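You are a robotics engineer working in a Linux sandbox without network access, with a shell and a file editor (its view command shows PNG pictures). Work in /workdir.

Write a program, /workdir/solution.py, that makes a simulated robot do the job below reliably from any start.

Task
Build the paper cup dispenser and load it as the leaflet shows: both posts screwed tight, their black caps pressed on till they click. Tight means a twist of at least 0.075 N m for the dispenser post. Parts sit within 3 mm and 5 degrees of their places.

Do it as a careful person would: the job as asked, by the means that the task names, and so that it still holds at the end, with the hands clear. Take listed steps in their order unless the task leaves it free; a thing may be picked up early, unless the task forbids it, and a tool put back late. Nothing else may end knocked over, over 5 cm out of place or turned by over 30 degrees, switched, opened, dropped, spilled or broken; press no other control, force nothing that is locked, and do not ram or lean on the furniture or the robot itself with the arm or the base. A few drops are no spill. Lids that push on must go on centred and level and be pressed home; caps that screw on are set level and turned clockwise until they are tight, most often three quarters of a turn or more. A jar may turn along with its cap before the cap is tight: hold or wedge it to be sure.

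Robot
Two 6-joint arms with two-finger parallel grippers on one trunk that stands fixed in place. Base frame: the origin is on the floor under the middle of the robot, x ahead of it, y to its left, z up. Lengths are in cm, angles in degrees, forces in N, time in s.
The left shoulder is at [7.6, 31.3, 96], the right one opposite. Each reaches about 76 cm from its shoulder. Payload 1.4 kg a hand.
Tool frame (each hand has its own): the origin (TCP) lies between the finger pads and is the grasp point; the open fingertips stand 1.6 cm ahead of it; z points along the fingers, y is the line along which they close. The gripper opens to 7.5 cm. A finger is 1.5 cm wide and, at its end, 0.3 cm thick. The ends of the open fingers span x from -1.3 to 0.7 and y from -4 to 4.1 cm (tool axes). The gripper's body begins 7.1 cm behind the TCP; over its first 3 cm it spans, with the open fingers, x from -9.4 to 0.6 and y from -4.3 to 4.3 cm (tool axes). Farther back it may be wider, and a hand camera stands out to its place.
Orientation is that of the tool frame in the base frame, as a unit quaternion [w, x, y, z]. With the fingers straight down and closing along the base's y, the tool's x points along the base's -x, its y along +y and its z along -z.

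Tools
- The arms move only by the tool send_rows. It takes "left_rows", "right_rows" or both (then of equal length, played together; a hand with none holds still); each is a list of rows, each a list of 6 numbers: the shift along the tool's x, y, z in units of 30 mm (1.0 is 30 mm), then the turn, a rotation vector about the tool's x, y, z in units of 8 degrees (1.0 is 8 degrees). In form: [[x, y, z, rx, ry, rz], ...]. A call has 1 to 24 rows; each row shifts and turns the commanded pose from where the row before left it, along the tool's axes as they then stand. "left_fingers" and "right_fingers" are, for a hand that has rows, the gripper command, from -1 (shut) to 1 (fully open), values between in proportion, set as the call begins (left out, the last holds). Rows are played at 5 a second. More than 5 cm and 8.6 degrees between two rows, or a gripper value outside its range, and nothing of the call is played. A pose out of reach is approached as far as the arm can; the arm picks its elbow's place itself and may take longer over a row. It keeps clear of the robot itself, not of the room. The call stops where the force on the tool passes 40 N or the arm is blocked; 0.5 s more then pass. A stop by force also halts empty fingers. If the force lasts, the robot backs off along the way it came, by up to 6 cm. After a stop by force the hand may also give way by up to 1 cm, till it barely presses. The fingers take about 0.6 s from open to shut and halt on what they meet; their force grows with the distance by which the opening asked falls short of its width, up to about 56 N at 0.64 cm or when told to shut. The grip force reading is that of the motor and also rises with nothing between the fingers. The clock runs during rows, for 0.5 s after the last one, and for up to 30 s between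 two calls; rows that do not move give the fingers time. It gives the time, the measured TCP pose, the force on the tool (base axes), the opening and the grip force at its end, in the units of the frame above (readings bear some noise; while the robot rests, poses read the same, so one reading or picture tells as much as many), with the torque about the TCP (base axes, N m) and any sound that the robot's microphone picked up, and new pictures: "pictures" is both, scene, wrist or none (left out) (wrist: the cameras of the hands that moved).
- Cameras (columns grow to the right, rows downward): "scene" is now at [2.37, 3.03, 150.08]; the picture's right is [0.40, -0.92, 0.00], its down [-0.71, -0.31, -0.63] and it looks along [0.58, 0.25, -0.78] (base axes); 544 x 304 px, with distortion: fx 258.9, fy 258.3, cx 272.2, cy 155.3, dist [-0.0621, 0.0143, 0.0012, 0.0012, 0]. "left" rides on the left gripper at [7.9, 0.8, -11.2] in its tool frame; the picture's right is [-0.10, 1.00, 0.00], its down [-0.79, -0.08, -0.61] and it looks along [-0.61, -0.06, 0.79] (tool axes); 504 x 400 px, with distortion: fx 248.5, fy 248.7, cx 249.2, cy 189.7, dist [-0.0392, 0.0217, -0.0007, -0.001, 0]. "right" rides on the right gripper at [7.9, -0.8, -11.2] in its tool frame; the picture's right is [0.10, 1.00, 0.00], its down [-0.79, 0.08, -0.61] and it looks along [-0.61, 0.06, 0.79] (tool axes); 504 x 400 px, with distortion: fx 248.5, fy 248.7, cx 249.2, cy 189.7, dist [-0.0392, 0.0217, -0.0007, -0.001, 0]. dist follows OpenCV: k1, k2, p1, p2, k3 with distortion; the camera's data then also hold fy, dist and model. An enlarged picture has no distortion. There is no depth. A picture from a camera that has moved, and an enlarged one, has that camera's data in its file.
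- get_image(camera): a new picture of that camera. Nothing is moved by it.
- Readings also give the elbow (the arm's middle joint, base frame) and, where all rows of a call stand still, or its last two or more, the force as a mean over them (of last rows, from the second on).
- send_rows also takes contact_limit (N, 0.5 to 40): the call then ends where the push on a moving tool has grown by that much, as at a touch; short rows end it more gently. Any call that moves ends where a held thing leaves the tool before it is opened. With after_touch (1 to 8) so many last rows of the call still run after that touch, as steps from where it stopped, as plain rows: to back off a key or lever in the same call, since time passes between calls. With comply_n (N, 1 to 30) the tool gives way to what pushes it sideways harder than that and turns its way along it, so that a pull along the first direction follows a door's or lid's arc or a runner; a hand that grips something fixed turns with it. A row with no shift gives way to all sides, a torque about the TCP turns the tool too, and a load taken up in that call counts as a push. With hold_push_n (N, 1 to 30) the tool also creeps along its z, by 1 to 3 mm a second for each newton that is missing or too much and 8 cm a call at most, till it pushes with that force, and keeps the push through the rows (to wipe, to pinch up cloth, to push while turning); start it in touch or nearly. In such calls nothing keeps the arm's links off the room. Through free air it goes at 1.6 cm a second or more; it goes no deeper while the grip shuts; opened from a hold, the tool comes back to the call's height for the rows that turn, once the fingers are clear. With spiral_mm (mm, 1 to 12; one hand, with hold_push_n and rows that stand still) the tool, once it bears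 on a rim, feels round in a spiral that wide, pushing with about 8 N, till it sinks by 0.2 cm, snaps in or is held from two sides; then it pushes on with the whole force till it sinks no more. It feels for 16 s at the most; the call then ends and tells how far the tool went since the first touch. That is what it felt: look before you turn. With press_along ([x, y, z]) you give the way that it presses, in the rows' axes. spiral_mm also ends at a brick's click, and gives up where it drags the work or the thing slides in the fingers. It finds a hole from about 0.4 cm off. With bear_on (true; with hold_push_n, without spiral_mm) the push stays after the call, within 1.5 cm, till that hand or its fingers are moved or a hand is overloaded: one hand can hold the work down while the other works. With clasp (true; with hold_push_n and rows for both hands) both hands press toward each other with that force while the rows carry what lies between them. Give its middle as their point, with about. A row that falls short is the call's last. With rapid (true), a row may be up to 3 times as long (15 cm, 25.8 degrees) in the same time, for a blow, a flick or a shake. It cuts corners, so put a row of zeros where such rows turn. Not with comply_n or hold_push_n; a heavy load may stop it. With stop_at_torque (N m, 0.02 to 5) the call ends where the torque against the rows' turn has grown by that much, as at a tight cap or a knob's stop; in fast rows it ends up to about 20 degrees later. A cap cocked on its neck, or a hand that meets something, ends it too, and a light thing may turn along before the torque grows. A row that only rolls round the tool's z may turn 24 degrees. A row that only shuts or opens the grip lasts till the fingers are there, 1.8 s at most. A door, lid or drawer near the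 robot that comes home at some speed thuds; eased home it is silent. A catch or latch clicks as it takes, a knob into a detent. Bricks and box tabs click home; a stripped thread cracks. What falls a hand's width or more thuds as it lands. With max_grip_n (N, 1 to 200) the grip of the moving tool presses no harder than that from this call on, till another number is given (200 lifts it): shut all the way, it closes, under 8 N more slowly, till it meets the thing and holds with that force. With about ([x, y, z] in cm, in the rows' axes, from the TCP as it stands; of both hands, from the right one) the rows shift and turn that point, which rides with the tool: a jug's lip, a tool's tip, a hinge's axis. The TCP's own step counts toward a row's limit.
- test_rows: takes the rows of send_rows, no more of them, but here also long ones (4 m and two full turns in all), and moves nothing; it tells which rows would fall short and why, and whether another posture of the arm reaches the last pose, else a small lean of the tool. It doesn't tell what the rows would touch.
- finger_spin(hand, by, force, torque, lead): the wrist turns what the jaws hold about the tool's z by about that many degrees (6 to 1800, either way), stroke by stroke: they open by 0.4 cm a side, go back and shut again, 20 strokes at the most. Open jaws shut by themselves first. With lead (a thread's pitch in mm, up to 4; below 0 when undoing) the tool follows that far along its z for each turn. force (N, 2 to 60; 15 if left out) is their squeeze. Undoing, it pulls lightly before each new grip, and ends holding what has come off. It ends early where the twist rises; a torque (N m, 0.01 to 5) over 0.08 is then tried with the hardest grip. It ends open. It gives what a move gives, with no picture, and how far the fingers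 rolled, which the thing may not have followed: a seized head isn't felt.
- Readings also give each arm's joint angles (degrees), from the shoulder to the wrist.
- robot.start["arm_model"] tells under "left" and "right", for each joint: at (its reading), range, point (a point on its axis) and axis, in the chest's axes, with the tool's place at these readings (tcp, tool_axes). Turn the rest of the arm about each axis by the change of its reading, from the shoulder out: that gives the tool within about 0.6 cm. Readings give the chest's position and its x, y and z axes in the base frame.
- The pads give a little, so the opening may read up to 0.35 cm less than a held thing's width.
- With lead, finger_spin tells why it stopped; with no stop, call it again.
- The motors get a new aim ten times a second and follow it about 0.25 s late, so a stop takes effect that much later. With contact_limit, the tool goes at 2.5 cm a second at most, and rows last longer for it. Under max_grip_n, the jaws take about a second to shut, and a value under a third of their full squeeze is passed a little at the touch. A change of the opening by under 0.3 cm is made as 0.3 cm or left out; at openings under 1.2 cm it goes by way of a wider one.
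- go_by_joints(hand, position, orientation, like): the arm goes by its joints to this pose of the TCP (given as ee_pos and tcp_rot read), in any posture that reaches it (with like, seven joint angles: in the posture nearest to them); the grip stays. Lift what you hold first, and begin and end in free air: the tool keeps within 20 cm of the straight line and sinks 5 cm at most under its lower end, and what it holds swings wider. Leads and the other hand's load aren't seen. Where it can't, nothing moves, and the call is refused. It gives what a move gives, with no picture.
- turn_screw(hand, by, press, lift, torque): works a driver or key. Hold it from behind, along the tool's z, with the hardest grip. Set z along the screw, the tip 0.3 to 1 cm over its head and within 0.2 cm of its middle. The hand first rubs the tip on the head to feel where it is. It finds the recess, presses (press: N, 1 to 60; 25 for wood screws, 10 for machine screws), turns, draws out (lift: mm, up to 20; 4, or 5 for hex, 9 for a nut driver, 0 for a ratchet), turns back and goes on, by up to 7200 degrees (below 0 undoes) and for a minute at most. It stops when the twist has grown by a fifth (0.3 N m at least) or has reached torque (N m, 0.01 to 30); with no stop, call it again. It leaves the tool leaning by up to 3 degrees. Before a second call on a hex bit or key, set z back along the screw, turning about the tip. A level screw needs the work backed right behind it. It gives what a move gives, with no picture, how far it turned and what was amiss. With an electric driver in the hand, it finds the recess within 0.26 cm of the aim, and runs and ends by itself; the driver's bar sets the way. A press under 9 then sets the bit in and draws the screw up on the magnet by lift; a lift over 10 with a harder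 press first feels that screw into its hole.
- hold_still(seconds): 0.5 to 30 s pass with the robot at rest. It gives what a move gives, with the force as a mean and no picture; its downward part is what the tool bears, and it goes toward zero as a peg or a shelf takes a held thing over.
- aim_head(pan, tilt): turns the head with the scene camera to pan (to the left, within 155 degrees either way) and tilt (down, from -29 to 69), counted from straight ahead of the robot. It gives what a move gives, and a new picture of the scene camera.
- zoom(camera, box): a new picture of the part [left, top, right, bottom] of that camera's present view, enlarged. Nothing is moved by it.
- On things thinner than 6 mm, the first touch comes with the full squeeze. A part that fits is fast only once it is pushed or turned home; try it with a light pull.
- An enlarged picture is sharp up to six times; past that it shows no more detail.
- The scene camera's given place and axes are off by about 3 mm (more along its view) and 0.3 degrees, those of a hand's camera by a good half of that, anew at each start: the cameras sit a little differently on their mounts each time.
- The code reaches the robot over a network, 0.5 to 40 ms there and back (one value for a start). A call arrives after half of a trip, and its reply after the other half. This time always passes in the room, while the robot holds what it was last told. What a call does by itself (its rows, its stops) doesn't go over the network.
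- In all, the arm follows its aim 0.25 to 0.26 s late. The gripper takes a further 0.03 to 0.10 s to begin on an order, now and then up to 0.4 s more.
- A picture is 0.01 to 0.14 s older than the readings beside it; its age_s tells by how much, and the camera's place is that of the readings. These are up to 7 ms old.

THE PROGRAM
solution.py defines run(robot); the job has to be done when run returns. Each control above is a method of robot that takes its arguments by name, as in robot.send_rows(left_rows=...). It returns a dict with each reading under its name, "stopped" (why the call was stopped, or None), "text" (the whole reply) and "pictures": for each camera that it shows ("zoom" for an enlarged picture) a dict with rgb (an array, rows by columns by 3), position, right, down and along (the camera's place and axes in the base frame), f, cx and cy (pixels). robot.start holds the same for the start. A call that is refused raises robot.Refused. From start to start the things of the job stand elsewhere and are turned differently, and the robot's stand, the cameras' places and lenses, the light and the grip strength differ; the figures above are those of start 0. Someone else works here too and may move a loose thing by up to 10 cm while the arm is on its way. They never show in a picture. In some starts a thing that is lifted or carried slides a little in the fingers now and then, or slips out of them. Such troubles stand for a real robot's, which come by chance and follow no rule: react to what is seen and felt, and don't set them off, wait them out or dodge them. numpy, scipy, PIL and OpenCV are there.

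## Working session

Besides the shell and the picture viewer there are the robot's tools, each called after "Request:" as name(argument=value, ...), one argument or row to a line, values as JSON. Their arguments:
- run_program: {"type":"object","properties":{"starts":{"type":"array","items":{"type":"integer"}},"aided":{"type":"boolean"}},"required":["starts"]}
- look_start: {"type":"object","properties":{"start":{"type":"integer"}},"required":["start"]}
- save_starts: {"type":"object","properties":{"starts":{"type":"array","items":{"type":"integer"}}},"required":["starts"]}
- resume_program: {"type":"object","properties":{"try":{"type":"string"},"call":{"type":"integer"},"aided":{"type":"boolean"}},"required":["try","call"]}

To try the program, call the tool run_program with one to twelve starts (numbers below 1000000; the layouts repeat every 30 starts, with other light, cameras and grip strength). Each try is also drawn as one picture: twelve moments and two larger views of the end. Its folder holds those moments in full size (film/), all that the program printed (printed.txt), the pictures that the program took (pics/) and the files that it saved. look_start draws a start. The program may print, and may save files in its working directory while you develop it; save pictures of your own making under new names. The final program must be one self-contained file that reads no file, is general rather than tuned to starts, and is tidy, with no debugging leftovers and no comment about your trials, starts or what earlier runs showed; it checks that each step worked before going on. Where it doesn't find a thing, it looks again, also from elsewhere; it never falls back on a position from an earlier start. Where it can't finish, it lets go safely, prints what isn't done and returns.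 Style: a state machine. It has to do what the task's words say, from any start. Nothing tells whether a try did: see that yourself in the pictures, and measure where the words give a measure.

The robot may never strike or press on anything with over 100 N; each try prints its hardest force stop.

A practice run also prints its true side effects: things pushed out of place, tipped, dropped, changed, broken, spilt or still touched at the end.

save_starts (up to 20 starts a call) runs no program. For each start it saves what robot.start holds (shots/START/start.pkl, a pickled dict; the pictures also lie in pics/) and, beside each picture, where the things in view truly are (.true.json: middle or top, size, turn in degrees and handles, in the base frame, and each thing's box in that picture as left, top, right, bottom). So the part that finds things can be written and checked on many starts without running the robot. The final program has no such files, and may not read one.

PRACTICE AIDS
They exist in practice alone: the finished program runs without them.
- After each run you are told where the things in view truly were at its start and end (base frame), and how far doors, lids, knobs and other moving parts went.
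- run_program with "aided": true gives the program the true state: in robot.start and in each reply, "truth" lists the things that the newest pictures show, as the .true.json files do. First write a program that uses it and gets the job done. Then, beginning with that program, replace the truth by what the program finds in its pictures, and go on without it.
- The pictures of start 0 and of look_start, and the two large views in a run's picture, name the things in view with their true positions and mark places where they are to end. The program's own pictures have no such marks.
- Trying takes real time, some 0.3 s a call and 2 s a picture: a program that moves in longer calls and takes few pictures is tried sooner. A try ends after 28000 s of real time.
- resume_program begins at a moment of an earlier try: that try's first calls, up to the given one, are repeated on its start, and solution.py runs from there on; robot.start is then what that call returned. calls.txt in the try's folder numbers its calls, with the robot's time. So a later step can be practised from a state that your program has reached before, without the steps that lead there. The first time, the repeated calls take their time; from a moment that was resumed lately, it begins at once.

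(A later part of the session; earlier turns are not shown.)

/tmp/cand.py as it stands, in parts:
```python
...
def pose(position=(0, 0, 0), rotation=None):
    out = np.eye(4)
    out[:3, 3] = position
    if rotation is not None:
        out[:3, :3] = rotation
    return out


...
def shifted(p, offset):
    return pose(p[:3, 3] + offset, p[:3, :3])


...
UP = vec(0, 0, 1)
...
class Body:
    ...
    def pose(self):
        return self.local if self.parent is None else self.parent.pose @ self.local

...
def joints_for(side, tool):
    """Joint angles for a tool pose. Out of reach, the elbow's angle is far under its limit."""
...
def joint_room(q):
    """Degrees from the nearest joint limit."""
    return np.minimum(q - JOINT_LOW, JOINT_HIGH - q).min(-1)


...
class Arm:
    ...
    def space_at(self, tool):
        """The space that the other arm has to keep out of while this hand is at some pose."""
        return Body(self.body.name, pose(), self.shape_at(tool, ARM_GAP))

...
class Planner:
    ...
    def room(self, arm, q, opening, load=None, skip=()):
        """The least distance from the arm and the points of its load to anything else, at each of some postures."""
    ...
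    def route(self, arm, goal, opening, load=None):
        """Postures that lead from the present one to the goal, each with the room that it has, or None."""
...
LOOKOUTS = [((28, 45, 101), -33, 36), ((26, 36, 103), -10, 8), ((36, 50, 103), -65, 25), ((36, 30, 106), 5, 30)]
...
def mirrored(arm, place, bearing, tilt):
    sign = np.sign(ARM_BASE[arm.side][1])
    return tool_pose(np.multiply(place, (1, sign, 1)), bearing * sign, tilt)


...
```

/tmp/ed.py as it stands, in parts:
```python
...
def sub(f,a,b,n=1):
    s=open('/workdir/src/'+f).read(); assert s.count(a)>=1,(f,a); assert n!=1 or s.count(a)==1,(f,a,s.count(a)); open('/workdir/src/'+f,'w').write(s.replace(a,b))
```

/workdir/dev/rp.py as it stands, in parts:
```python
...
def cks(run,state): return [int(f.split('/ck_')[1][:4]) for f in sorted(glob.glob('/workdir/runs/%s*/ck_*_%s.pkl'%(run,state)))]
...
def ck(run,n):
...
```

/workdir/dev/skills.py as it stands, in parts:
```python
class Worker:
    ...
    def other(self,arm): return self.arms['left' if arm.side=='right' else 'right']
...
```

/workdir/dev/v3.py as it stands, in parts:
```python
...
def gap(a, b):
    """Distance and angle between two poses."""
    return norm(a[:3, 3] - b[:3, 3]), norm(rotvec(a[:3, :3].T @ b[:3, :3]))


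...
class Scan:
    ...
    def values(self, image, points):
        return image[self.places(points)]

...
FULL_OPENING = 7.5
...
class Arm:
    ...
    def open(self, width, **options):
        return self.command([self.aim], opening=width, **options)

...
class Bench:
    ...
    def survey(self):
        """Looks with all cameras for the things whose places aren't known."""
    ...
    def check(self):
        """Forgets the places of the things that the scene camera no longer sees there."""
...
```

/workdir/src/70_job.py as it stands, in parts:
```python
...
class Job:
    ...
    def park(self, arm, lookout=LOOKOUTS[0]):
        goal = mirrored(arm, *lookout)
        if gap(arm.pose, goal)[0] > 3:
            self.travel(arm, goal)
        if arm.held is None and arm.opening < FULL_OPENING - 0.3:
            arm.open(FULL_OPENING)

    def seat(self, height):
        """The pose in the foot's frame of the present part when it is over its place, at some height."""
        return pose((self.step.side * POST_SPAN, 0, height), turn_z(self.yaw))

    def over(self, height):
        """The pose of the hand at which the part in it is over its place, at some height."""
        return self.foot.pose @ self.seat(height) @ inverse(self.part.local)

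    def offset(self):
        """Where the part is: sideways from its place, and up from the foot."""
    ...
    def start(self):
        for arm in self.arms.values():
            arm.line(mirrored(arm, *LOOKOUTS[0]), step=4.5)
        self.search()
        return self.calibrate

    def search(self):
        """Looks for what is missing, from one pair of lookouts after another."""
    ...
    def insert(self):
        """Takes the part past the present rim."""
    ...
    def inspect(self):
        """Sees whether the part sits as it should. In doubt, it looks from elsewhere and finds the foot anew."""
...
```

```bash
cd /workdir && cat dev/rp.py && sed -n 330,600p src/70_job.py
```

```text
"""offline replay of a logged run from a checkpoint"""
from devjob import *
import __main__,devjob
class Replay:
    class Refused(Exception): pass
    def __init__(s,run,n):
        s.dir=glob.glob('/workdir/runs/%s*'%run)[0]; s.L=pickle.load(open(s.dir+'/log.pkl','rb'))['log']; s.n=n; s.truth=None
        fs=sorted(glob.glob(s.dir+'/pics/*_zoom.png'),key=lambda f:int(f.split('/')[-1].split('_')[0])); ns=[k+1 for k,e in enumerate(s.L) if e['name']=='zoom']; assert len(fs)==len(ns),(len(fs),len(ns)); s.files=dict(zip(ns,fs))
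    def reply(s,n):
        e=s.L[n-1]; r=dict(e['reply']); s.truth=r.get('truth') or s.truth
        r['pictures']={c:{**p,'rgb':cv2.imread(s.files[n])[...,::-1].copy()} for c,p in r['pictures'].items()}
        return r
    def __getattr__(s,name):
        def f(**k):
            s.n+=1; e=s.L[s.n-1]; assert e['name']==name and e['args'].get('camera')==k.get('camera'),(s.n,e['name'],name); return s.reply(s.n)
        return f
def cks(run,state): return [int(f.split('/ck_')[1][:4]) for f in sorted(glob.glob('/workdir/runs/%s*/ck_*_%s.pkl'%(run,state)))]
_L={}
class OldTransfer:
    def __new__(c,*a): return Transfer(*a) if len(a)==7 else Transfer(a[0],None,*a[1:])
class U(pickle.Unpickler):
    def find_class(s,m,n): return OldTransfer if n=='Transfer' else super().find_class(m,n)
def ck(run,n):
    j=U(open(sorted(glob.glob('/workdir/runs/%s*/ck_%04d_*.pkl'%(run,n)))[0],'rb')).load()
    if run not in _L: _L.clear(); _L[run]=Replay(run,n)
    j.link.robot=_L[run]; j.link.robot.n=n
    for t in j.bench.parts: t.shape=t.kind.shape
    for a in j.arms.values():
        if not hasattr(a,'as_taken'): a.as_taken=a.held and a.held.local
        if not hasattr(a,'space'): a.space=a.space_at(a.pose); a.fell_short=False
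    if not hasattr(j.planner,'random'): j.planner.random,j.planner.unrest=np.random.default_rng(0),0
    if not hasattr(j.planner,'regrets'): j.planner.regrets=[]
    if not hasattr(j.bench,'phantoms'): j.bench.phantoms=[]
    JOB[0]=j; return j
def true_axis(part):
    R=JOB[0].link.robot; ts=[t for t in R.truth if [v for a,v in KEY.items() if a in t['name']][-1:]==[part.kind]]
    if not ts: return None
    t=min(ts,key=lambda t:norm(t['centre']-part.middle)); return np.array(t['centre']),t['tilt']
        self.check_hold()
        if self.look(*[(camera, self.zone()) for camera in self.cameras]).match(self.part)[0] < SEEN:
            self.check_slide(*self.cameras[1:])

    @property
    def tip(self):
        """The point of the part, in the tool's axes, that meets the present rim."""
        return apply(self.part.local, (0, 0, self.rim.level))

    @property
    def slack(self):
        """How closely the part has to be placed and turned."""
        return vec(self.rim.slack, self.rim.slack, 0.25, 0.9, 0.9, 5.4 if self.part.kind.round else 9 * self.rim.slack)

    def lower(self, height, slack=None, wiggles=(0.8, 1.3, 1.8)):
        """Lowers the part to a height, wiggling it where it is held up, and tells whether it got there."""
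        for force in wiggles:
            there = self.arm.feed(self.over(height), self.tip, slack)
            if there or self.arm.fell_short:
                return there
            self.arm.wiggle(self.tip, force, 0 if self.part.kind.round else 2 * force)
            self.check_hold()
        return self.arm.feed(self.over(height), self.tip, slack)

    def align(self):
        """Brings the part just over the present rim."""
        if self.rim is self.fitting.rims[0]:
            ensure(self.arm.line(self.over(self.rim.height + 1), step=1))
        else:
            self.lower(self.rim.height + 0.8, 2.5 * self.slack, wiggles=())
        for _ in range(3):
            self.bench.expect_slip(self.part, 0.3)
            self.look_close()
            before = self.offset()
            self.arm.settle(self.over(self.rim.height + 0.35), self.tip, self.slack, tries=6)
            if norm(self.offset() - before) < 0.11 + self.rim.slack:
                break
        return self.insert

    def insert(self):
        """Takes the part past the present rim."""
        part, rims = self.part, self.fitting.rims
        past = self.fitting.caught if self.rim is rims[-1] else self.rim.height - 0.5
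        if self.lower(max(self.rim.height - 0.6, past - 0.1), self.slack):
            self.lower(past - 0.1)
        self.bench.expect_slip(part)
        self.look_close()
        straight = lean(part.pose) < 6 and norm(self.offset()[:2]) < 0.25 + 4 * self.rim.slack
        if straight and self.offset()[2] < past + 0.1:
            self.misses = 0
            if self.rim is not rims[-1]:
                self.rim = rims[rims.index(self.rim) + 1]
                return self.align
            return self.screw if part.kind is POST else self.slide
        self.misses += 1
        if self.misses % TRIES == 0 or self.arm.fell_short:
            raise Setback('the %s does not go in' % part.name)
        ensure(self.arm.line(raised(self.arm.pose, self.rim.height + 1.2 - self.offset()[2]), step=1))
        self.bench.find_in_hand(self.arm)
        return self.align

    def slide(self):
        """Takes the part as far down to its seat as the hand can go."""
        depth = self.depth()
        self.lower(max(depth, self.fitting.seat + 0.4))
        self.lower(depth, wiggles=())
        return self.press if self.part.kind in (CAP, LID) else self.release

    def press(self):
        """Presses the lid home, or a cap until it clicks."""
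        for force in (10, 15, 20, 24) if self.part.kind is CAP else (15,):
            if not self.clicked():
                self.arm.press(self.tip, force)
        return self.release

    def clicked(self):
        return self.part.kind is CAP and ('snap' in self.link.sounds or 'click' in self.link.sounds)

    def screw(self):
        """Turns the post until the full twist has ended two strokes at the thread's end, or cut six in a row short."""
        arm, post = self.arm, self.part
        self.park(self.helper)
        tools, at, first, last = self.planner.strokes(arm, post, self.over(1.5), STROKE)
        self.mount(1.5)

        def sweep(start, end, rise, **options):
            picks = np.linspace(start, end, 2 + abs(start - end) // 2).round().astype(int)[1:]
            return arm.run([arm.hand.joints(raised(tools[k], rise)) for k in picks], **options)

        stops_in_a_row = stops_at_end = 0
        for stroke in range(60):
            if stroke:
                sweep(at, first, 0.1, opening=2.8, wait=2)
                arm.settle(tools[first], slack=vec(0.25, 0.25, 0.6, 2, 2, 2), tries=2)
                at = first
            grip = post.kind.grip * max(1, self.turned / (THREAD + 240))  # harder where the fingers slip
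            reply = sweep(at, last, -0.3, free=False, opening=0, wait=4, max_grip_n=grip, stop_at_torque=TIGHT)
            self.check_hold()
            before, at = at, int(np.argmin([gap(tool, arm.pose)[1] for tool in tools]))
            angle, stopped = gap(tools[before], tools[at])[1], 'torque' in (reply['stopped'] or '')
            self.turned += angle
            stops_in_a_row = stops_in_a_row + 1 if stopped and angle < STROKE / 3 else 0
            stops_at_end += stopped and self.turned > THREAD + 50
            if stops_at_end == 2 or stops_in_a_row == 6:
                return self.release
            if self.turned > THREAD + 1200:
                break
        self.turned = 0
        raise Setback('the post does not get tight')

    def mount(self, height):
        """Takes the part to be at its place on the foot, at some height."""
        spread = np.diag((0.04, 0.04, 0.04, 0.3, 0.3, 0 if self.part.kind.round else 0.4))
        self.bench.place(self.part, self.foot.pose @ self.seat(height), self.foot, spread)
        self.arm.held = None

    def let_go(self):
        self.arm.open(max(release_opening(self.plan.grasp), self.arm.opening + 1))
        self.arm.held = None

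    def release(self):
        self.let_go()
        self.mount(self.fitting.seat)
        self.arm.line(backed(self.arm.pose), step=1.2)
        return self.inspect

    def is_seated(self):
        aside, above = norm(self.offset()[:2]), self.offset()[2] - self.fitting.seat
        if self.part.kind is CUPS:  # the tube keeps them straight, and one of their rims looks like the next
            return aside < 1 and abs(above) < 0.7
        return aside < 0.45 and -0.7 < above < 0.4 and angle_between(self.part.pose[:3, 2], self.foot.pose[:3, 2]) < 4

    def sits_right(self):
        self.belief.loosen(self.foot, (0.05, 0.05, 0, 0, 0, 0.4))
        return self.bench.find_on_foot(self.part, self.seat(self.fitting.seat), CAMERAS) and self.is_seated()

    def inspect(self):
        """Sees whether the part sits as it should. In doubt, it looks from elsewhere and finds the foot anew."""
        part, zone = self.part, self.part.corners()
        right = self.sits_right()
        for arm in (self.arm, self.helper):
            if not right and self.watch(arm, zone):
                right = self.sits_right()
        if not right and not part.located:
            self.mount(self.fitting.seat)
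            self.take_stock()
            right = self.sits_right()
        if not right:
            raise Setback('the %s does not sit right' % part.name)
        if part.kind is CAP and not self.clicked():
            raise Setback('the cap has not clicked')
        self.mount(self.fitting.seat)
        self.fitted.append(part)
        self.part, self.link.sounds, self.planner.regrets = None, '', []
        self.setbacks = self.misses = self.turned = self.planner.unrest = 0
        return self.review

    # ------------------------------------------------------------ states: setbacks

    def after(self, trouble):
        """The state that follows a setback."""
        print('Setback: %s.' % trouble)
        self.setbacks += 1
        self.planner.unrest += 0.4
        return self.recover if self.setbacks <= PATIENCE + 4 else None

    def recover(self):
        """Gets the hands out of the way, with the part if it is still held."""
        if self.part:
            arm, part = self.arm, self.part
            at_place = norm(self.offset()[:2]) < 2 and self.offset()[2] < self.fitting.rims[0].height + HOVER + 1
            if arm.held and self.holds():
                if at_place:
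                    self.park(self.helper)
                    arm.line(raised(arm.pose, self.fitting.rims[0].height + HOVER - self.offset()[2]), step=1)
                self.bench.find_in_hand(arm)
            else:
                if arm.held:
                    part.located, arm.held = False, None
                if arm.shut:
                    self.let_go()
                if not part.located:
                    part.put(part.pose)
                    if at_place:
                        self.park(arm)
                        if not self.bench.find_on_foot(part, self.seat(self.fitting.seat), CAMERAS):
                            part.put(part.pose)
        return self.review if self.setbacks <= PATIENCE else self.give_up

    def give_up(self):
        """Puts down what is held and draws the hands back."""
        if self.part and self.arm.held and self.holds():
            planner, part = self.planner, self.part
            places = [place for tilt in part.kind.tilts
                      for place in itertools.islice(planner.stopovers(part, tilt), 100)]
            plans = (planner.deposit(self.arm, self.plan.grasp.width, place, 2.5) for place in places)
            plan = next(filter(None, plans), None)
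            if plan:
                self.plan = plan
                self.set_down()
        return self.withdraw


def ensure(reply):
    if reply['stopped']:
        raise Setback('a move was ' + reply['stopped'].split(';')[0])


def run(robot):
    job = Job(robot)
    state = job.start
    while state:
        try:
            state = state()
        except (Setback, robot.Refused, ValueError, IndexError) as trouble:
            state = job.after(trouble)
    undone = [step.text for step in STEPS[len(job.fitted):]]
    print('Not done: %s.' % ', '.join(undone) if undone else 'The dispenser is built and loaded.')
```

```bash
cd /workdir && ls -d */ | head -30; ls tries 2>/dev/null | tail -30
```

```text
dev/
pics/
runs/
shots/
src/
start0/
```

```bash
cd /workdir/dev && cat > t17.py <<'E'
from rp import *
j=ck('031_start305',353)
P=j.planner
for side,arm in j.arms.items():
    goal=mirrored(arm,*LOOKOUTS[0])
    q=joints_for(side,np.array([arm.pose,goal]))
    print(side,arm.pose[:3,3].round(1),'opening',arm.opening,'room',P.room(arm,q,arm.opening).round(2),q.round(0))
    for k in range(3):
        r=P.route(arm,goal,arm.opening)
        print('  route',None if r is None else (len(r[0]),r[1].min().round(2)))
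arm=j.arms['left']; other=j.arms['right']
keep=other.space
other.space=other.space_at(mirrored(other,*LOOKOUTS[0]))
print('with the helper parked', [P.route(arm,mirrored(arm,*LOOKOUTS[0]),arm.opening) is not None for k in range(3)])
other.space=keep
for name,way in (('up',UP),('back',-arm.pose[:3,2])):
    q=joints_for('left',np.array([shifted(arm.pose,way*l) for l in (0,1,2,3,4,6,8,11,14,18,21)]))
    print(name,P.room(arm,q,arm.opening).round(2),joint_room(q).round(0),q[:,2].round(0))
print(j.foot.position, j.step.text, j.arm.side)
E
python t17.py
```

```text
left [46.2  6.1 88.3] opening 1.48 room [1.23 3.  ] [[-32.  53.  49.  72.  -1. -18.]
 [ 48.  -7. 106.  74. -35. -78.]]
  route None
  route None
  route None
right [33.8 -2.7 91.8] opening 7.45 room [3. 3.] [[ 48.  -3. 138.  -8.  -9.  -6.]
 [-48.  -7. 106.  74.  35.  78.]]
  route (70, np.float64(3.0))
  route (70, np.float64(3.0))
  route (70, np.float64(3.0))
with the helper parked [True, True, True]
up [1.23 1.27 1.36 1.46 1.52 1.75 3.   3.   3.   3.   3.  ] [ 16.  14.  11.   8.   5. -10. -23. -34. -48. -67. -83.] [ 49.  46.  43.  40.  36.  20.   7.  -4. -18. -37. -53.]
back [1.23 1.17 1.14 1.12 1.08 1.13 2.13 3.   3.   3.   3.  ] [ 16.  14.  12.  10.   7.   1. -17. -26. -37. -53. -67.] [ 49.  47.  45.  43.  40.  32.  13.   4.  -7. -23. -37.]
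[44.4   3.94 72.95] collar put in left
```

```bash
cd /workdir && cat dev/ed.py && python - <<'E'
import sys; sys.path.insert(0,'dev')
from ed import sub
f='src/70_job.py'
import inspect; print(inspect.getsource(sub))
E
```

```text
import re
def sub(f,a,b,n=1):
    s=open('/workdir/src/'+f).read(); assert s.count(a)>=1,(f,a); assert n!=1 or s.count(a)==1,(f,a,s.count(a)); open('/workdir/src/'+f,'w').write(s.replace(a,b))
def sub(f,a,b,n=1):
    s=open('/workdir/src/'+f).read(); assert s.count(a)>=1,(f,a); assert n!=1 or s.count(a)==1,(f,a,s.count(a)); open('/workdir/src/'+f,'w').write(s.replace(a,b))
```

```bash
cd /workdir && python - <<'E'
import sys; sys.path.insert(0,'dev')
from ed import sub
f='70_job.py'
sub(f,'''            arm.open(FULL_OPENING)

    def seat(''','''            arm.open(FULL_OPENING)

    def park_both(self, lookout=LOOKOUTS[0]):
        """Parks both arms, last the one whose way is blocked."""
        def blocked(arm):
            return not self.planner.route(arm, mirrored(arm, *lookout), arm.opening, arm.load)

        for arm in sorted(self.arms.values(), key=blocked):
            self.park(arm, lookout)

    def seat(''')
sub(f,'''                for arm in self.arms.values():
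                    self.park(arm, lookout)
                self.bench.survey()
        for arm in self.arms.values():
            self.park(arm)
''','''                self.park_both(lookout)
                self.bench.survey()
        self.park_both()
''')
sub(f,'''        for arm in self.arms.values():
            self.park(arm)
        self.bench.check()''','''        self.park_both()
        self.bench.check()''')
sub(f,'''        for arm in self.arms.values():
            self.park(arm)
        return None''','''        self.park_both()
        return None''')
E
python dev/build.py && awk 'length>120' solution.py; python -m pyflakes solution.py 2>&1 | head; diff dev/v3.py solution.py
cd dev && cat > t18.py <<'E'
from rp import *
import time
j=ck('031_start305',353)
order=[]
j.park=lambda arm,lookout=None: order.append(arm.side)
t=time.time(); j.park_both(); print(order,time.time()-t)
n=cks('031_start305','pick')[0]
j=ck('031_start305',n); order=[]
j.park=lambda arm,lookout=None: order.append(arm.side)
t=time.time(); j.park_both(); print(order,time.time()-t,[gap(a.pose,mirrored(a,*LOOKOUTS[0])) for a in j.arms.values()])
E
head -20 devjob.py; python t18.py
```

```text
python3.13: No module named pyflakes
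2035,2037c2035,2040
<         route = self.planner.route(arm, goal, arm.opening, arm.load)
<         if route is None:
<             arm.line(self.planner.way_out(arm), step=1)
---
>         for _ in range(3):
>             route = self.planner.route(arm, goal, arm.opening, arm.load)
>             if route:
>                 break
>             ensure(arm.line(self.planner.way_out(arm), step=1))
>         else:
2058a2062,2069
>     def park_both(self, lookout=LOOKOUTS[0]):
>         """Parks both arms, last the one whose way is blocked."""
>         def blocked(arm):
>             return not self.planner.route(arm, mirrored(arm, *lookout), arm.opening, arm.load)
> 
>         for arm in sorted(self.arms.values(), key=blocked):
>             self.park(arm, lookout)
> 
2126,2127c2137
<                 for arm in self.arms.values():
<                     self.park(arm, lookout)
---
>                 self.park_both(lookout)
2129,2130c2139
<         for arm in self.arms.values():
<             self.park(arm)
---
>         self.park_both()
2144,2145c2153
<         for arm in self.arms.values():
<             self.park(arm)
---
>         self.park_both()
2160,2161c2168
<         for arm in self.arms.values():
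<             self.park(arm)
---
>         self.park_both()
2376c2383
<         """Turns the post until the full twist has ended two strokes at the thread's end, or six in a row."""
---
>         """Turns the post until the full twist has ended two strokes at the thread's end, or cut six in a row short."""
2396,2398c2403,2405
<             self.turned += gap(tools[before], tools[at])[1]
<             stopped = 'torque' in (reply['stopped'] or '')
<             stops_in_a_row = (stops_in_a_row + 1) * stopped
---
>             angle, stopped = gap(tools[before], tools[at])[1], 'torque' in (reply['stopped'] or '')
>             self.turned += angle
>             stops_in_a_row = stops_in_a_row + 1 if stopped and angle < STROKE / 3 else 0
import sys; sys.path.insert(0,'/workdir/dev')
from lab import *
import lab,traceback
JOB=[None]; OUT=[None]
def now(): j=JOB[0]; return j.base+len(j.link.robot.log)
def say(*a,loud=False):
    j=JOB[0]; line=' '.join(map(str,('[%d %.0fs]'%(now(),j.link.robot.last.get('time_s',0)),*a)))
    OUT[0].write(line+'\n'); OUT[0].flush()
    if loud: print(line[:200],flush=True)
def truth(part):
    R=JOB[0].link.robot
    if not R.truth: return ''
    ts=[t for t in R.truth if [v for a,v in KEY.items() if a in t['name']][-1:]==[part.kind]]
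    if not ts: return 'unseen'
    mid=part.middle if part.kind is not FOOT else part.position
    t=min(ts,key=lambda t:norm(t['centre']-mid)); return 'true-est %s tilt %s z0 %.1f'%(t['centre']-mid,t['tilt'],t['foot_top_z'][0]-TABLE)
def where(j):
    p=j.part
    if p is None or p.parent is None: return []
    return ['off',j.offset(),'lean %.1f yaw %.1f'%(lean(p.pose),0 if p.kind.round else wrap(azimuth((inverse(j.foot.pose)@p.pose)[:3,0]),180))]
['right', 'left'] 0.9299306869506836
['left', 'right'] 0.02412724494934082 [(np.float64(0.34411766494841173), np.float64(0.7091514803989487)), (np.float64(0.06351722614971361), np.float64(0.4072280227334026))]
```

Request:
run_program(
  starts=[443,450,451,452,453,454,455,456,457,458,459,460],
)

```text
start 443: the program ran to its end; ended at 1091 s after 857 calls; force stops 0; side effects: none; picture: runs/039_start443/film.png
truly, at the start (base frame, cm): dispenser foot middle [42.4, 3.5, 74.1], turned -104.0 degrees; blue ring plate middle [39.3, 32.0, 75.0], turned 0.0 degrees; rubber collar middle [42.3, 21.0, 74.9], turned -90.0 degrees; clear dispenser tube middle [51.9, 19.0, 78.8], turned 166.0 degrees; white ring plate middle [34.4, -27.6, 75.0], turned -21.0 degrees; tasting cup stack middle [60.1, -19.4, 78.6], turned -133.0 degrees; dispenser lid middle [42.1, -21.0, 75.2], turned -101.0 degrees; dispenser post middle [52.8, 33.5, 83.1], turned -90.0 degrees; dispenser post middle [46.5, -33.7, 83.1], turned -111.0 degrees; post cap middle [28.3, 25.6, 73.8], turned -77.0 degrees; post cap middle [33.9, -19.3, 74.8], turned 51.0 degrees; second dispenser parts board middle [40.1, -23.9, 73.9], turned -111.0 degrees; first dispenser parts board middle [43.3, 26.5, 73.9], turned -90.0 degrees
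truly, at the end (base frame, cm): dispenser foot middle [42.7, 3.5, 74.1], turned -103.0 degrees; blue ring plate middle [42.7, 3.5, 81.8], turned -103.0 degrees; rubber collar middle [42.7, 3.5, 82.5], turned -154.0 degrees; clear dispenser tube middle [42.7, 3.5, 87.6], turned 152.0 degrees; white ring plate middle [42.7, 3.6, 91.0], turned 77.0 degrees; tasting cup stack middle [42.7, 3.4, 84.0], turned -106.0 degrees; dispenser lid middle [42.8, 3.6, 93.3], turned -74.0 degrees; dispenser post middle [43.9, 8.6, 83.5], turned -123.0 degrees; dispenser post middle [41.5, -1.5, 83.5], turned -63.0 degrees; post cap middle [41.5, -1.5, 92.4], turned 133.0 degrees; post cap middle [43.9, 8.6, 92.4], turned 79.0 degrees; first dispenser parts board middle [43.3, 26.5, 73.9], turned -90.0 degrees; second dispenser parts board middle [40.1, -23.9, 73.9], turned -111.0 degrees
Setback: the tube is not where it was.
The dispenser is built and loaded.

start 450: the program ran to its end; ended at 1089 s after 865 calls; force stops 0; side effects: none; picture: runs/039_start450/film.png
truly, at the start (base frame, cm): dispenser foot middle [54.8, 16.5, 74.1], turned -90.0 degrees; blue ring plate middle [49.3, 47.0, 75.0], turned 0.0 degrees; rubber collar middle [52.3, 36.0, 74.9], turned -90.0 degrees; clear dispenser tube middle [69.2, 39.4, 78.4], turned 72.0 degrees; white ring plate middle [49.3, -14.0, 75.0], turned 0.0 degrees; tasting cup stack middle [71.0, 2.6, 78.6], turned -23.0 degrees; dispenser lid middle [50.4, -2.2, 75.2], turned -24.0 degrees; dispenser post middle [62.8, 48.5, 83.1], turned -90.0 degrees; dispenser post middle [62.8, -15.5, 83.1], turned -90.0 degrees; post cap middle [45.4, 26.1, 74.0], turned -112.0 degrees; post cap middle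 [49.7, 6.4, 74.0], turned -138.0 degrees; second dispenser parts board middle [53.3, -8.5, 73.9], turned -90.0 degrees; first dispenser parts board middle [53.3, 41.5, 73.9], turned -90.0 degrees
truly, at the end (base frame, cm): dispenser foot middle [54.8, 16.5, 74.1], turned -90.0 degrees; blue ring plate middle [54.8, 16.5, 81.8], turned -90.0 degrees; rubber collar middle [54.8, 16.5, 82.5], turned -126.0 degrees; clear dispenser tube middle [54.9, 16.5, 87.6], turned 51.0 degrees; white ring plate middle [54.9, 16.5, 91.0], turned 90.0 degrees; tasting cup stack middle [54.8, 16.4, 84.0], turned -17.0 degrees; dispenser lid middle [54.9, 16.5, 93.3], turned -5.0 degrees; dispenser post middle [54.8, 21.7, 83.5], turned -117.0 degrees; dispenser post middle [54.8, 11.3, 83.5], turned -60.0 degrees; post cap middle [54.8, 21.7, 92.4], turned -112.0 degrees; post cap middle [54.8, 11.3, 92.4], turned -138.0 degrees; first dispenser parts board middle [53.3, 41.5, 73.9], turned -90.0 degrees
The dispenser is built and loaded.

start 451: the program ran to its end; ended at 1278 s after 1047 calls; force stops 0; side effects: none; picture: runs/039_start451/film.png
truly, at the start (base frame, cm): dispenser foot middle [49.8, 6.5, 74.1], turned -107.0 degrees; blue ring plate middle [39.5, 36.4, 75.0], turned 4.0 degrees; rubber collar middle [43.3, 25.6, 74.9], turned -86.0 degrees; clear dispenser tube middle [53.8, 25.6, 78.8], turned 138.0 degrees; white ring plate middle [44.3, -24.0, 75.0], turned 0.0 degrees; tasting cup stack middle [61.2, -10.8, 79.4], turned -171.0 degrees; dispenser lid middle [45.2, -12.0, 75.2], turned -113.0 degrees; dispenser post middle [52.9, 38.9, 83.1], turned -86.0 degrees; dispenser post middle [57.8, -25.5, 83.1], turned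 -90.0 degrees; post cap middle [33.9, 27.6, 74.8], turned -72.0 degrees; post cap middle [33.4, -14.7, 74.0], turned 92.0 degrees; first dispenser parts board middle [43.9, 31.2, 73.9], turned -86.0 degrees; second dispenser parts board middle [48.3, -18.5, 73.9], turned -90.0 degrees
truly, at the end (base frame, cm): dispenser foot middle [49.8, 6.5, 74.1], turned -107.0 degrees; blue ring plate middle [49.8, 6.6, 81.8], turned -107.0 degrees; rubber collar middle [49.8, 6.5, 82.5], turned -115.0 degrees; clear dispenser tube middle [49.8, 6.5, 87.6], turned 133.0 degrees; white ring plate middle [49.8, 6.5, 91.0], turned 73.0 degrees; tasting cup stack middle [49.8, 6.5, 84.0], turned -158.0 degrees; dispenser lid middle [49.8, 6.5, 93.3], turned -88.0 degrees; dispenser post middle [51.3, 11.5, 83.5], turned -123.0 degrees; dispenser post middle [48.3, 1.5, 83.5], turned -56.0 degrees; post cap middle [51.3, 11.5, 92.4], turned -91.0 degrees; post cap middle [48.3, 1.5, 92.4], turned 55.0 degrees; first dispenser parts board middle [43.9, 31.2, 73.9], turned -86.0 degrees; second dispenser parts board middle [48.3, -18.5, 73.9], turned -90.0 degrees
Setback: SVD did not converge.
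The dispenser is built and loaded.

start 452: the program ran to its end; ended at 1174 s after 912 calls; force stops 0; side effects: none; picture: runs/039_start452/film.png
truly, at the start (base frame, cm): dispenser foot middle [52.7, 13.2, 74.1], turned -83.0 degrees; blue ring plate middle [49.3, 42.0, 75.0], turned 0.0 degrees; rubber collar middle [52.3, 31.0, 74.9], turned -90.0 degrees; clear dispenser tube middle [70.2, 28.2, 78.0], turned -86.0 degrees; white ring plate middle [49.3, -19.0, 75.0], turned 0.0 degrees; tasting cup stack middle [69.0, -8.1, 78.6], turned -108.0 degrees; dispenser lid middle [52.3, -8.0, 75.2], turned -90.0 degrees; dispenser post middle [62.8, 43.5, 83.1], turned -90.0 degrees; dispenser post middle [62.8, -20.5, 83.1], turned -90.0 degrees; post cap middle [48.0, 23.9, 73.8], turned -174.0 degrees; post cap middle [50.8, 1.5, 74.0], turned -133.0 degrees; second dispenser parts board middle [53.3, -13.5, 73.9], turned -90.0 degrees; first dispenser parts board middle [53.3, 36.5, 73.9], turned -90.0 degrees
truly, at the end (base frame, cm): dispenser foot middle [52.7, 13.2, 74.1], turned -83.0 degrees; blue ring plate middle [52.8, 13.2, 81.8], turned -83.0 degrees; rubber collar middle [52.8, 13.2, 82.5], turned -123.0 degrees; clear dispenser tube middle [52.8, 13.1, 87.6], turned -91.0 degrees; white ring plate middle [52.8, 13.2, 91.0], turned -83.0 degrees; tasting cup stack middle [52.8, 13.2, 84.0], turned -93.0 degrees; dispenser lid middle [52.9, 13.1, 93.3], turned -74.0 degrees; dispenser post middle [52.1, 18.3, 83.5], turned -113.0 degrees; dispenser post middle [53.4, 8.0, 83.5], turned -64.0 degrees; post cap middle [53.4, 8.0, 92.4], turned -39.0 degrees; post cap middle [52.1, 18.3, 92.4], turned -115.0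 degrees; first dispenser parts board middle [53.3, 36.5, 73.9], turned -90.0 degrees
The dispenser is built and loaded.

start 453: the program ran to its end; ended at 1068 s after 825 calls; force stops 0; side effects: none; picture: runs/039_start453/film.png
truly, at the start (base frame, cm): dispenser foot middle [50.2, -2.1, 74.1], turned -85.0 degrees; blue ring plate middle [44.8, 31.5, 75.0], turned -2.0 degrees; rubber collar middle [47.4, 20.4, 74.9], turned -92.0 degrees; clear dispenser tube middle [64.8, 16.6, 78.4], turned -85.0 degrees; white ring plate middle [44.3, -29.0, 75.0], turned 0.0 degrees; tasting cup stack middle [61.2, -19.8, 79.4], turned 84.0 degrees; dispenser lid middle [47.1, -19.4, 75.2], turned 120.0 degrees; dispenser post middle [58.3, 32.6, 83.1], turned -92.0 degrees; dispenser post middle [57.8, -30.5, 83.1], turned -90.0 degrees; post cap middle [39.1, 17.0, 74.8], turned -178.0 degrees; post cap middle [39.9, -9.9, 73.8], turned 6.0 degrees; second dispenser parts board middle [48.3, -23.5, 73.9], turned -90.0 degrees; first dispenser parts board middle [48.6, 25.9, 73.9], turned -92.0 degrees
truly, at the end (base frame, cm): dispenser foot middle [50.3, -2.1, 74.1], turned -85.0 degrees; blue ring plate middle [50.2, -2.1, 81.8], turned -86.0 degrees; rubber collar middle [50.2, -2.1, 82.5], turned -114.0 degrees; clear dispenser tube middle [50.2, -2.1, 87.6], turned -134.0 degrees; white ring plate middle [50.2, -2.1, 91.0], turned 94.0 degrees; tasting cup stack middle [50.2, -2.1, 84.0], turned 111.0 degrees; dispenser lid middle [50.2, -2.1, 93.3], turned 144.0 degrees; dispenser post middle [49.8, 3.1, 83.5], turned -118.0 degrees; dispenser post middle [50.7, -7.3, 83.5], turned -66.0 degrees; post cap middle [49.8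, 3.1, 92.4], turned 176.0 degrees; post cap middle [50.7, -7.3, 92.4], turned -32.0 degrees; first dispenser parts board middle [48.6, 25.9, 73.9], turned -92.0 degrees; second dispenser parts board middle [48.3, -23.5, 73.9], turned -90.0 degrees
The dispenser is built and loaded.

start 454: the program ran to its end; ended at 1022 s after 809 calls; force stops 0; side effects: none; picture: runs/039_start454/film.png
truly, at the start (base frame, cm): dispenser foot middle [50.4, 7.7, 74.1], turned -98.0 degrees; blue ring plate middle [44.8, 35.8, 75.0], turned -3.0 degrees; rubber collar middle [45.6, 26.2, 74.9], turned -47.0 degrees; clear dispenser tube middle [68.3, 29.1, 75.7], turned 83.0 degrees; white ring plate middle [43.0, -24.0, 75.0], turned 0.0 degrees; tasting cup stack middle [54.7, -8.6, 79.4], turned 59.0 degrees; dispenser lid middle [46.4, -14.3, 75.2], turned 9.0 degrees; dispenser post middle [58.4, 36.6, 83.1], turned -93.0 degrees; dispenser post middle [56.5, -25.6, 83.1], turned -90.0 degrees; post cap middle [40.8, 19.9, 74.8], turned -8.0 degrees; post cap middle [39.7, -4.0, 74.0], turned -30.0 degrees; second dispenser parts board middle [47.0, -18.5, 73.9], turned -90.0 degrees; first dispenser parts board middle [48.6, 30.1, 73.9], turned -93.0 degrees
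truly, at the end (base frame, cm): dispenser foot middle [50.5, 7.8, 74.1], turned -98.0 degrees; blue ring plate middle [50.6, 7.8, 81.8], turned -98.0 degrees; rubber collar middle [50.5, 7.8, 82.5], turned -78.0 degrees; clear dispenser tube middle [50.5, 7.7, 87.6], turned 117.0 degrees; white ring plate middle [50.6, 7.7, 91.0], turned 82.0 degrees; tasting cup stack middle [50.5, 7.8, 84.0], turned 73.0 degrees; dispenser lid middle [50.6, 7.7, 93.3], turned 29.0 degrees; dispenser post middle [51.2, 12.9, 83.5], turned -120.0 degrees; dispenser post middle [49.8, 2.6, 83.5], turned -67.0 degrees; post cap middle [51.2, 12.9, 92.4], turned -16.0 degrees; post cap middle [49.8, 2.6, 92.4], turned -16.0 degrees; first dispenser parts board middle [48.6, 30.1, 73.9], turned -93.0 degrees; second dispenser parts board middle [47.0, -18.5, 73.9], turned -90.0 degrees
The dispenser is built and loaded.

start 455: the program ran to its end; ended at 1224 s after 995 calls; force stops 0; side effects: none; picture: runs/039_start455/film.png
truly, at the start (base frame, cm): dispenser foot middle [44.4, 3.2, 74.1], turned -101.0 degrees; blue ring plate middle [39.3, 32.0, 75.0], turned 0.0 degrees; rubber collar middle [42.3, 21.0, 74.9], turned -90.0 degrees; clear dispenser tube middle [63.3, 32.3, 78.0], turned -46.0 degrees; white ring plate middle [37.2, -28.3, 75.0], turned -3.0 degrees; tasting cup stack middle [54.8, -1.7, 75.4], turned 176.0 degrees; dispenser lid middle [43.0, -19.0, 75.2], turned -75.0 degrees; dispenser post middle [52.8, 33.5, 83.1], turned -90.0 degrees; dispenser post middle [50.6, -30.5, 83.1], turned -93.0 degrees; post cap middle [28.5, 22.1, 74.0], turned 38.0 degrees; post cap middle [31.4, -18.9, 74.8], turned 34.0 degrees; second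 dispenser parts board middle [41.5, -23.0, 73.9], turned -93.0 degrees; first dispenser parts board middle [43.3, 26.5, 73.9], turned -90.0 degrees
truly, at the end (base frame, cm): dispenser foot middle [44.6, 3.3, 74.1], turned -99.0 degrees; blue ring plate middle [44.6, 3.4, 81.8], turned -99.0 degrees; rubber collar middle [44.7, 3.3, 82.5], turned -141.0 degrees; clear dispenser tube middle [44.6, 3.3, 87.6], turned -97.0 degrees; white ring plate middle [44.6, 3.3, 91.0], turned 81.0 degrees; tasting cup stack middle [44.6, 3.3, 84.0], turned 17.0 degrees; dispenser lid middle [44.7, 3.4, 93.3], turned -56.0 degrees; dispenser post middle [45.4, 8.5, 83.5], turned -119.0 degrees; dispenser post middle [43.8, -1.8, 83.5], turned -53.0 degrees; post cap middle [45.4, 8.5, 92.4], turned 128.0 degrees; post cap middle [43.8, -1.8, 92.4], turned 46.0 degrees; first dispenser parts board middle [43.3, 26.5, 73.9], turned -90.0 degrees; second dispenser parts board middle [41.5, -23.0, 73.9], turned -93.0 degrees
Setback: the cups does not go in.
The dispenser is built and loaded.

start 456: the program ran to its end; ended at 1069 s after 881 calls; force stops 0; side effects: none; picture: runs/039_start456/film.png
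truly, at the start (base frame, cm): dispenser foot middle [41.0, 11.0, 74.1], turned -94.0 degrees; blue ring plate middle [39.7, 41.4, 75.0], turned 2.0 degrees; rubber collar middle [40.0, 32.6, 74.9], turned 89.0 degrees; clear dispenser tube middle [56.8, 34.8, 78.8], turned 85.0 degrees; white ring plate middle [39.3, -19.0, 75.0], turned 0.0 degrees; tasting cup stack middle [63.2, -14.2, 78.6], turned -178.0 degrees; dispenser lid middle [40.4, -7.2, 75.2], turned -76.0 degrees; dispenser post middle [53.1, 43.5, 83.1], turned -88.0 degrees; dispenser post middle [52.8, -20.5, 83.1], turned -90.0 degrees; post cap middle [29.4, 34.5, 73.8], turned -93.0 degrees; post cap middle [28.6, -13.3, 74.0], turned 128.0 degrees; second dispenser parts board middle [43.3, -13.5, 73.9], turned -90.0 degrees; first dispenser parts board middle [43.9, 36.1, 73.9], turned -88.0 degrees
truly, at the end (base frame, cm): dispenser foot middle [41.3, 11.2, 74.1], turned -92.0 degrees; blue ring plate middle [41.3, 11.2, 81.8], turned -92.0 degrees; rubber collar middle [41.3, 11.2, 82.5], turned 54.0 degrees; clear dispenser tube middle [41.3, 11.2, 87.6], turned 44.0 degrees; white ring plate middle [41.3, 11.2, 91.0], turned 88.0 degrees; tasting cup stack middle [41.3, 11.3, 84.0], turned -151.0 degrees; dispenser lid middle [41.3, 11.2, 93.3], turned -59.0 degrees; dispenser post middle [41.5, 16.4, 83.5], turned -121.0 degrees; dispenser post middle [41.2, 6.0, 83.5], turned -54.0 degrees; post cap middle [41.2, 6.0, 92.4], turned 75.0 degrees; post cap middle [41.5, 16.4, 92.4], turned -84.0 degrees; first dispenser parts board middle [43.9, 36.1, 73.9], turned -88.0 degrees; second dispenser parts board middle [43.3, -13.5, 73.9], turned -90.0 degrees
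The dispenser is built and loaded.

start 457: the program ran to its end; ended at 1012 s after 798 calls; force stops 0; side effects: none; picture: runs/039_start457/film.png
truly, at the start (base frame, cm): dispenser foot middle [48.3, 5.6, 74.1], turned -116.0 degrees; blue ring plate middle [44.3, 37.0, 75.0], turned 0.0 degrees; rubber collar middle [47.3, 26.0, 74.9], turned -90.0 degrees; clear dispenser tube middle [71.0, 27.2, 78.0], turned 133.0 degrees; white ring plate middle [41.6, -23.5, 75.0], turned -4.0 degrees; tasting cup stack middle [54.1, -10.4, 79.4], turned -98.0 degrees; dispenser lid middle [46.8, -14.8, 75.2], turned 178.0 degrees; dispenser post middle [57.8, 38.5, 83.1], turned -90.0 degrees; dispenser post middle [54.9, -25.9, 83.1], turned -94.0 degrees; post cap middle [36.4, 22.0, 74.8], turned -155.0 degrees; post cap middle [38.9, -8.0, 74.8], turned 98.0 degrees; second dispenser parts board middle [45.9, -18.3, 73.9], turned -94.0 degrees; first dispenser parts board middle [48.3, 31.5, 73.9], turned -90.0 degrees
truly, at the end (base frame, cm): dispenser foot middle [48.3, 5.6, 74.1], turned -116.0 degrees; blue ring plate middle [48.3, 5.6, 81.8], turned -116.0 degrees; rubber collar middle [48.4, 5.6, 82.5], turned -128.0 degrees; clear dispenser tube middle [48.3, 5.6, 87.6], turned 108.0 degrees; white ring plate middle [48.3, 5.6, 91.0], turned 64.0 degrees; tasting cup stack middle [48.4, 5.6, 84.0], turned -84.0 degrees; dispenser lid middle [48.4, 5.6, 93.3], turned -158.0 degrees; dispenser post middle [50.6, 10.3, 83.5], turned -125.0 degrees; dispenser post middle [46.1, 0.9, 83.5], turned -61.0 degrees; post cap middle [50.6, 10.3, 92.4], turned -162.0 degrees; post cap middle [46.1, 0.9, 92.4], turned 103.0 degrees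; first dispenser parts board middle [48.3, 31.5, 73.9], turned -90.0 degrees; second dispenser parts board middle [45.9, -18.3, 73.9], turned -94.0 degrees
The dispenser is built and loaded.

start 458: the program ran to its end; ended at 1186 s after 951 calls; force stops 0; side effects: none; picture: runs/039_start458/film.png
truly, at the start (base frame, cm): dispenser foot middle [52.8, 2.0, 74.1], turned -69.0 degrees; blue ring plate middle [49.2, 31.2, 75.0], turned 0.0 degrees; rubber collar middle [50.0, 21.2, 74.9], turned 26.0 degrees; clear dispenser tube middle [70.8, 11.8, 75.7], turned 50.0 degrees; white ring plate middle [49.3, -29.0, 75.0], turned 0.0 degrees; tasting cup stack middle [63.0, -16.6, 79.4], turned 118.0 degrees; dispenser lid middle [52.3, -18.0, 75.2], turned -90.0 degrees; dispenser post middle [62.7, 32.7, 83.1], turned -90.0 degrees; dispenser post middle [62.8, -30.5, 83.1], turned -90.0 degrees; post cap middle [38.0, 17.0, 73.8], turned 82.0 degrees; post cap middle [38.2, -18.6, 73.8], turned -94.0 degrees; first dispenser parts board middle [53.2, 25.7, 73.9], turned -90.0 degrees; second dispenser parts board middle [53.3, -23.5, 73.9], turned -90.0 degrees
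truly, at the end (base frame, cm): dispenser foot middle [52.8, 1.9, 74.1], turned -70.0 degrees; blue ring plate middle [52.8, 1.9, 81.8], turned -70.0 degrees; rubber collar middle [52.7, 1.9, 82.5], turned 6.0 degrees; clear dispenser tube middle [52.8, 1.9, 87.6], turned 145.0 degrees; white ring plate middle [52.8, 1.9, 91.0], turned 110.0 degrees; tasting cup stack middle [52.8, 1.9, 84.1], turned 140.0 degrees; dispenser lid middle [52.8, 1.9, 93.3], turned -70.0 degrees; dispenser post middle [51.0, 6.8, 83.5], turned -115.0 degrees; dispenser post middle [54.6, -3.0, 83.5], turned -61.0 degrees; post cap middle [51.0, 6.8, 92.4], turned 147.0 degrees; post cap middle [54.6, -3.0, 92.4], turned 154.0 degrees; first dispenser parts board middle [53.1, 25.8, 73.9], turned -90.0 degrees; second dispenser parts board middle [53.3, -23.5, 73.9], turned -90.0 degrees
Setback: the cap has not clicked.
The dispenser is built and loaded.

start 459: the program ran to its end; ended at 1084 s after 895 calls; force stops 0; side effects: none; picture: runs/039_start459/film.png
truly, at the start (base frame, cm): dispenser foot middle [47.6, 13.1, 74.1], turned -112.0 degrees; blue ring plate middle [44.3, 42.0, 75.0], turned 0.0 degrees; rubber collar middle [47.3, 31.0, 74.9], turned -90.0 degrees; clear dispenser tube middle [67.5, 33.2, 78.0], turned -55.0 degrees; white ring plate middle [44.3, -19.0, 75.0], turned 0.0 degrees; tasting cup stack middle [66.7, -3.5, 78.6], turned -127.0 degrees; dispenser lid middle [47.5, -9.9, 75.2], turned -98.0 degrees; dispenser post middle [57.8, 43.5, 83.1], turned -90.0 degrees; dispenser post middle [57.8, -20.5, 83.1], turned -90.0 degrees; post cap middle [32.9, 33.0, 73.8], turned 81.0 degrees; post cap middle [36.0, 0.2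, 74.0], turned 82.0 degrees; second dispenser parts board middle [48.3, -13.5, 73.9], turned -90.0 degrees; first dispenser parts board middle [48.3, 36.5, 73.9], turned -90.0 degrees
truly, at the end (base frame, cm): dispenser foot middle [47.6, 13.1, 74.1], turned -112.0 degrees; blue ring plate middle [47.6, 13.0, 81.8], turned -112.0 degrees; rubber collar middle [47.6, 13.0, 82.5], turned -56.0 degrees; clear dispenser tube middle [47.7, 13.1, 87.6], turned -78.0 degrees; white ring plate middle [47.6, 13.1, 91.0], turned 68.0 degrees; tasting cup stack middle [47.5, 13.0, 84.0], turned -101.0 degrees; dispenser lid middle [47.7, 13.0, 93.3], turned -80.0 degrees; dispenser post middle [49.5, 17.9, 83.5], turned -115.0 degrees; dispenser post middle [45.6, 8.3, 83.5], turned -64.0 degrees; post cap middle [49.5, 17.9, 92.4], turned -82.0 degrees; post cap middle [45.6, 8.3, 92.4], turned 98.0 degrees; first dispenser parts board middle [48.3, 36.5, 73.9], turned -90.0 degrees
Setback: the cap has not clicked.
The dispenser is built and loaded.

start 460: the program ran to its end; ended at 1128 s after 901 calls; force stops 0; side effects: none; picture: runs/039_start460/film.png
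truly, at the start (base frame, cm): dispenser foot middle [43.5, 4.4, 74.1], turned -58.0 degrees; blue ring plate middle [39.3, 32.0, 75.0], turned 0.0 degrees; rubber collar middle [46.6, 21.4, 74.9], turned 31.0 degrees; clear dispenser tube middle [66.7, 19.8, 78.0], turned 149.0 degrees; white ring plate middle [37.8, -28.7, 75.0], turned -1.0 degrees; tasting cup stack middle [53.3, -23.1, 79.4], turned -42.0 degrees; dispenser lid middle [42.8, -18.6, 75.2], turned 52.0 degrees; dispenser post middle [52.8, 33.5, 83.1], turned -90.0 degrees; dispenser post middle [51.3, -30.5, 83.1], turned -91.0 degrees; post cap middle [28.3, 20.8, 74.0], turned -150.0 degrees; post cap middle [39.7, -10.6, 73.8], turned 178.0 degrees; second dispenser parts board middle [41.9, -23.3, 73.9], turned -91.0 degrees; first dispenser parts board middle [43.3, 26.5, 73.9], turned -90.0 degrees; dispenser leaflet middle [73.1, -7.9, 86.3], turned -89.0 degrees
truly, at the end (base frame, cm): dispenser foot middle [43.5, 4.4, 74.1], turned -58.0 degrees; blue ring plate middle [43.5, 4.4, 81.8], turned -58.0 degrees; rubber collar middle [43.5, 4.4, 82.5], turned 29.0 degrees; clear dispenser tube middle [43.5, 4.4, 87.6], turned 124.0 degrees; white ring plate middle [43.5, 4.4, 91.0], turned 122.0 degrees; tasting cup stack middle [43.4, 4.4, 84.0], turned -12.0 degrees; dispenser lid middle [43.5, 4.4, 93.3], turned 75.0 degrees; dispenser post middle [40.8, 8.8, 83.5], turned -120.0 degrees; dispenser post middle [46.3, 0.0, 83.5], turned -49.0 degrees; post cap middle [40.8, 8.8, 92.4], turned 65.0 degrees; post cap middle [46.3, 0.0, 92.4], turned 118.0 degrees; first dispenser parts board middle [43.3, 26.5, 73.9], turned -90.0 degrees; second dispenser parts board middle [41.9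, -23.3, 73.9], turned -91.0 degrees
Setback: a move was stopped in row 1 (right hand): the held thing left the tool.
The dispenser is built and loaded.
```

View /workdir/runs/039_start451/film.png

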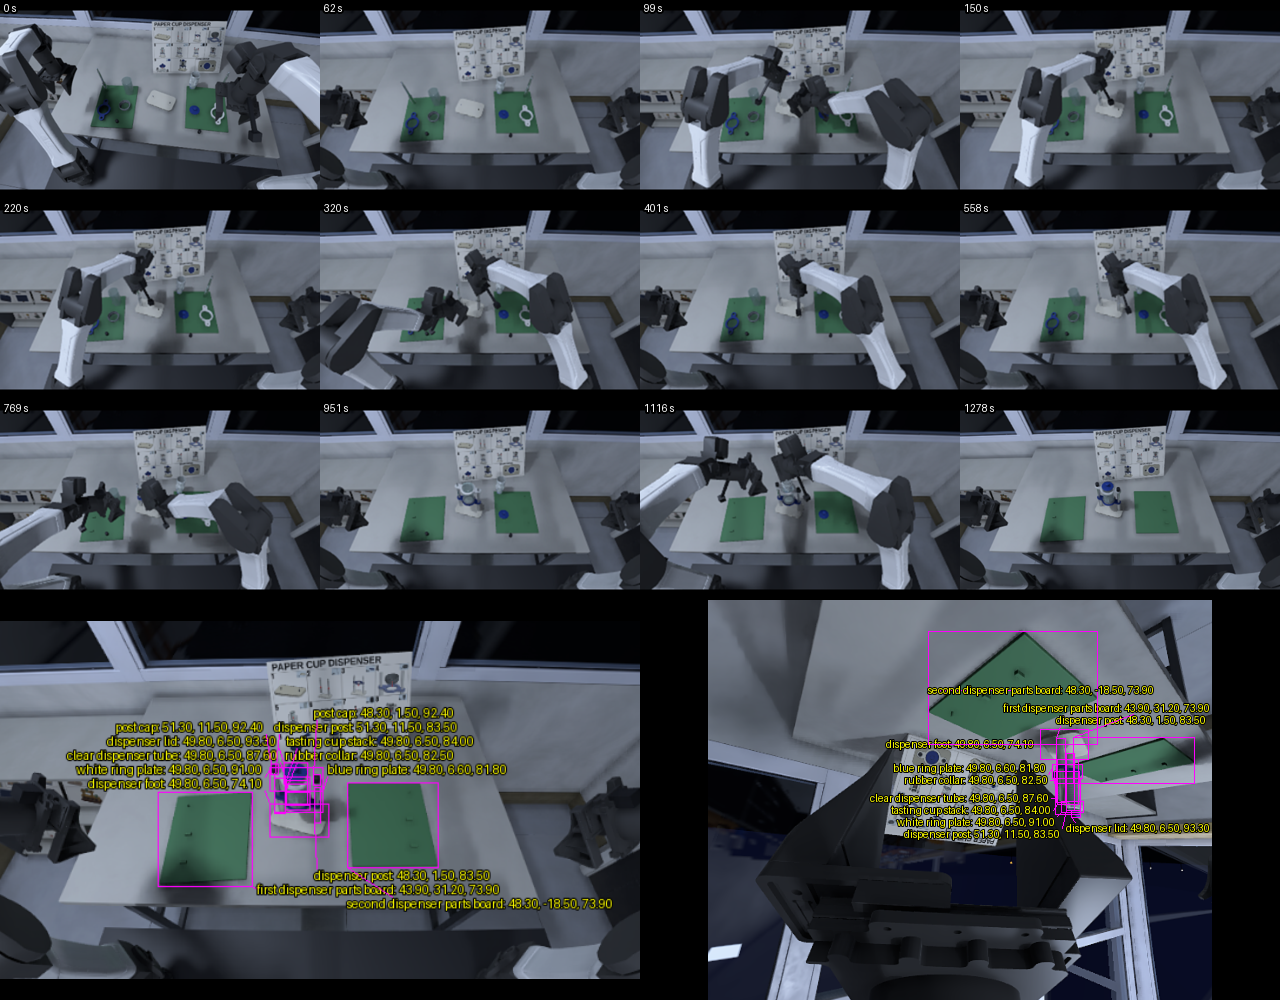

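```bash
cd /workdir && cp solution.py dev/v4.py && ls runs/039_start451 && cat runs/039_start451/printed.txt && grep -n "svd\|lstsq\|pinv\|polyfit\|from_matrix\|matrix_rank\|least_squares" solution.py; head -5 runs/039_start451/calls.txt
```

```text
calls.txt
film
film.png
pics
printed.txt
solution.py
Setback: SVD did not converge.
The dispenser is built and loaded.
36:    return Rotation.from_matrix(matrix).as_rotvec(degrees=True)
637:    _, effect, ways = np.linalg.svd(jacobian, full_matrices=False)
1472:    u, _, v = np.linalg.svd(np.stack([data['right'], data['down'], data['along']], 1))
1 1.1 s aim_head
2 3.1 s send_rows
3 5.0 s send_rows
4 5.0 s zoom
5 5.0 s zoom
```

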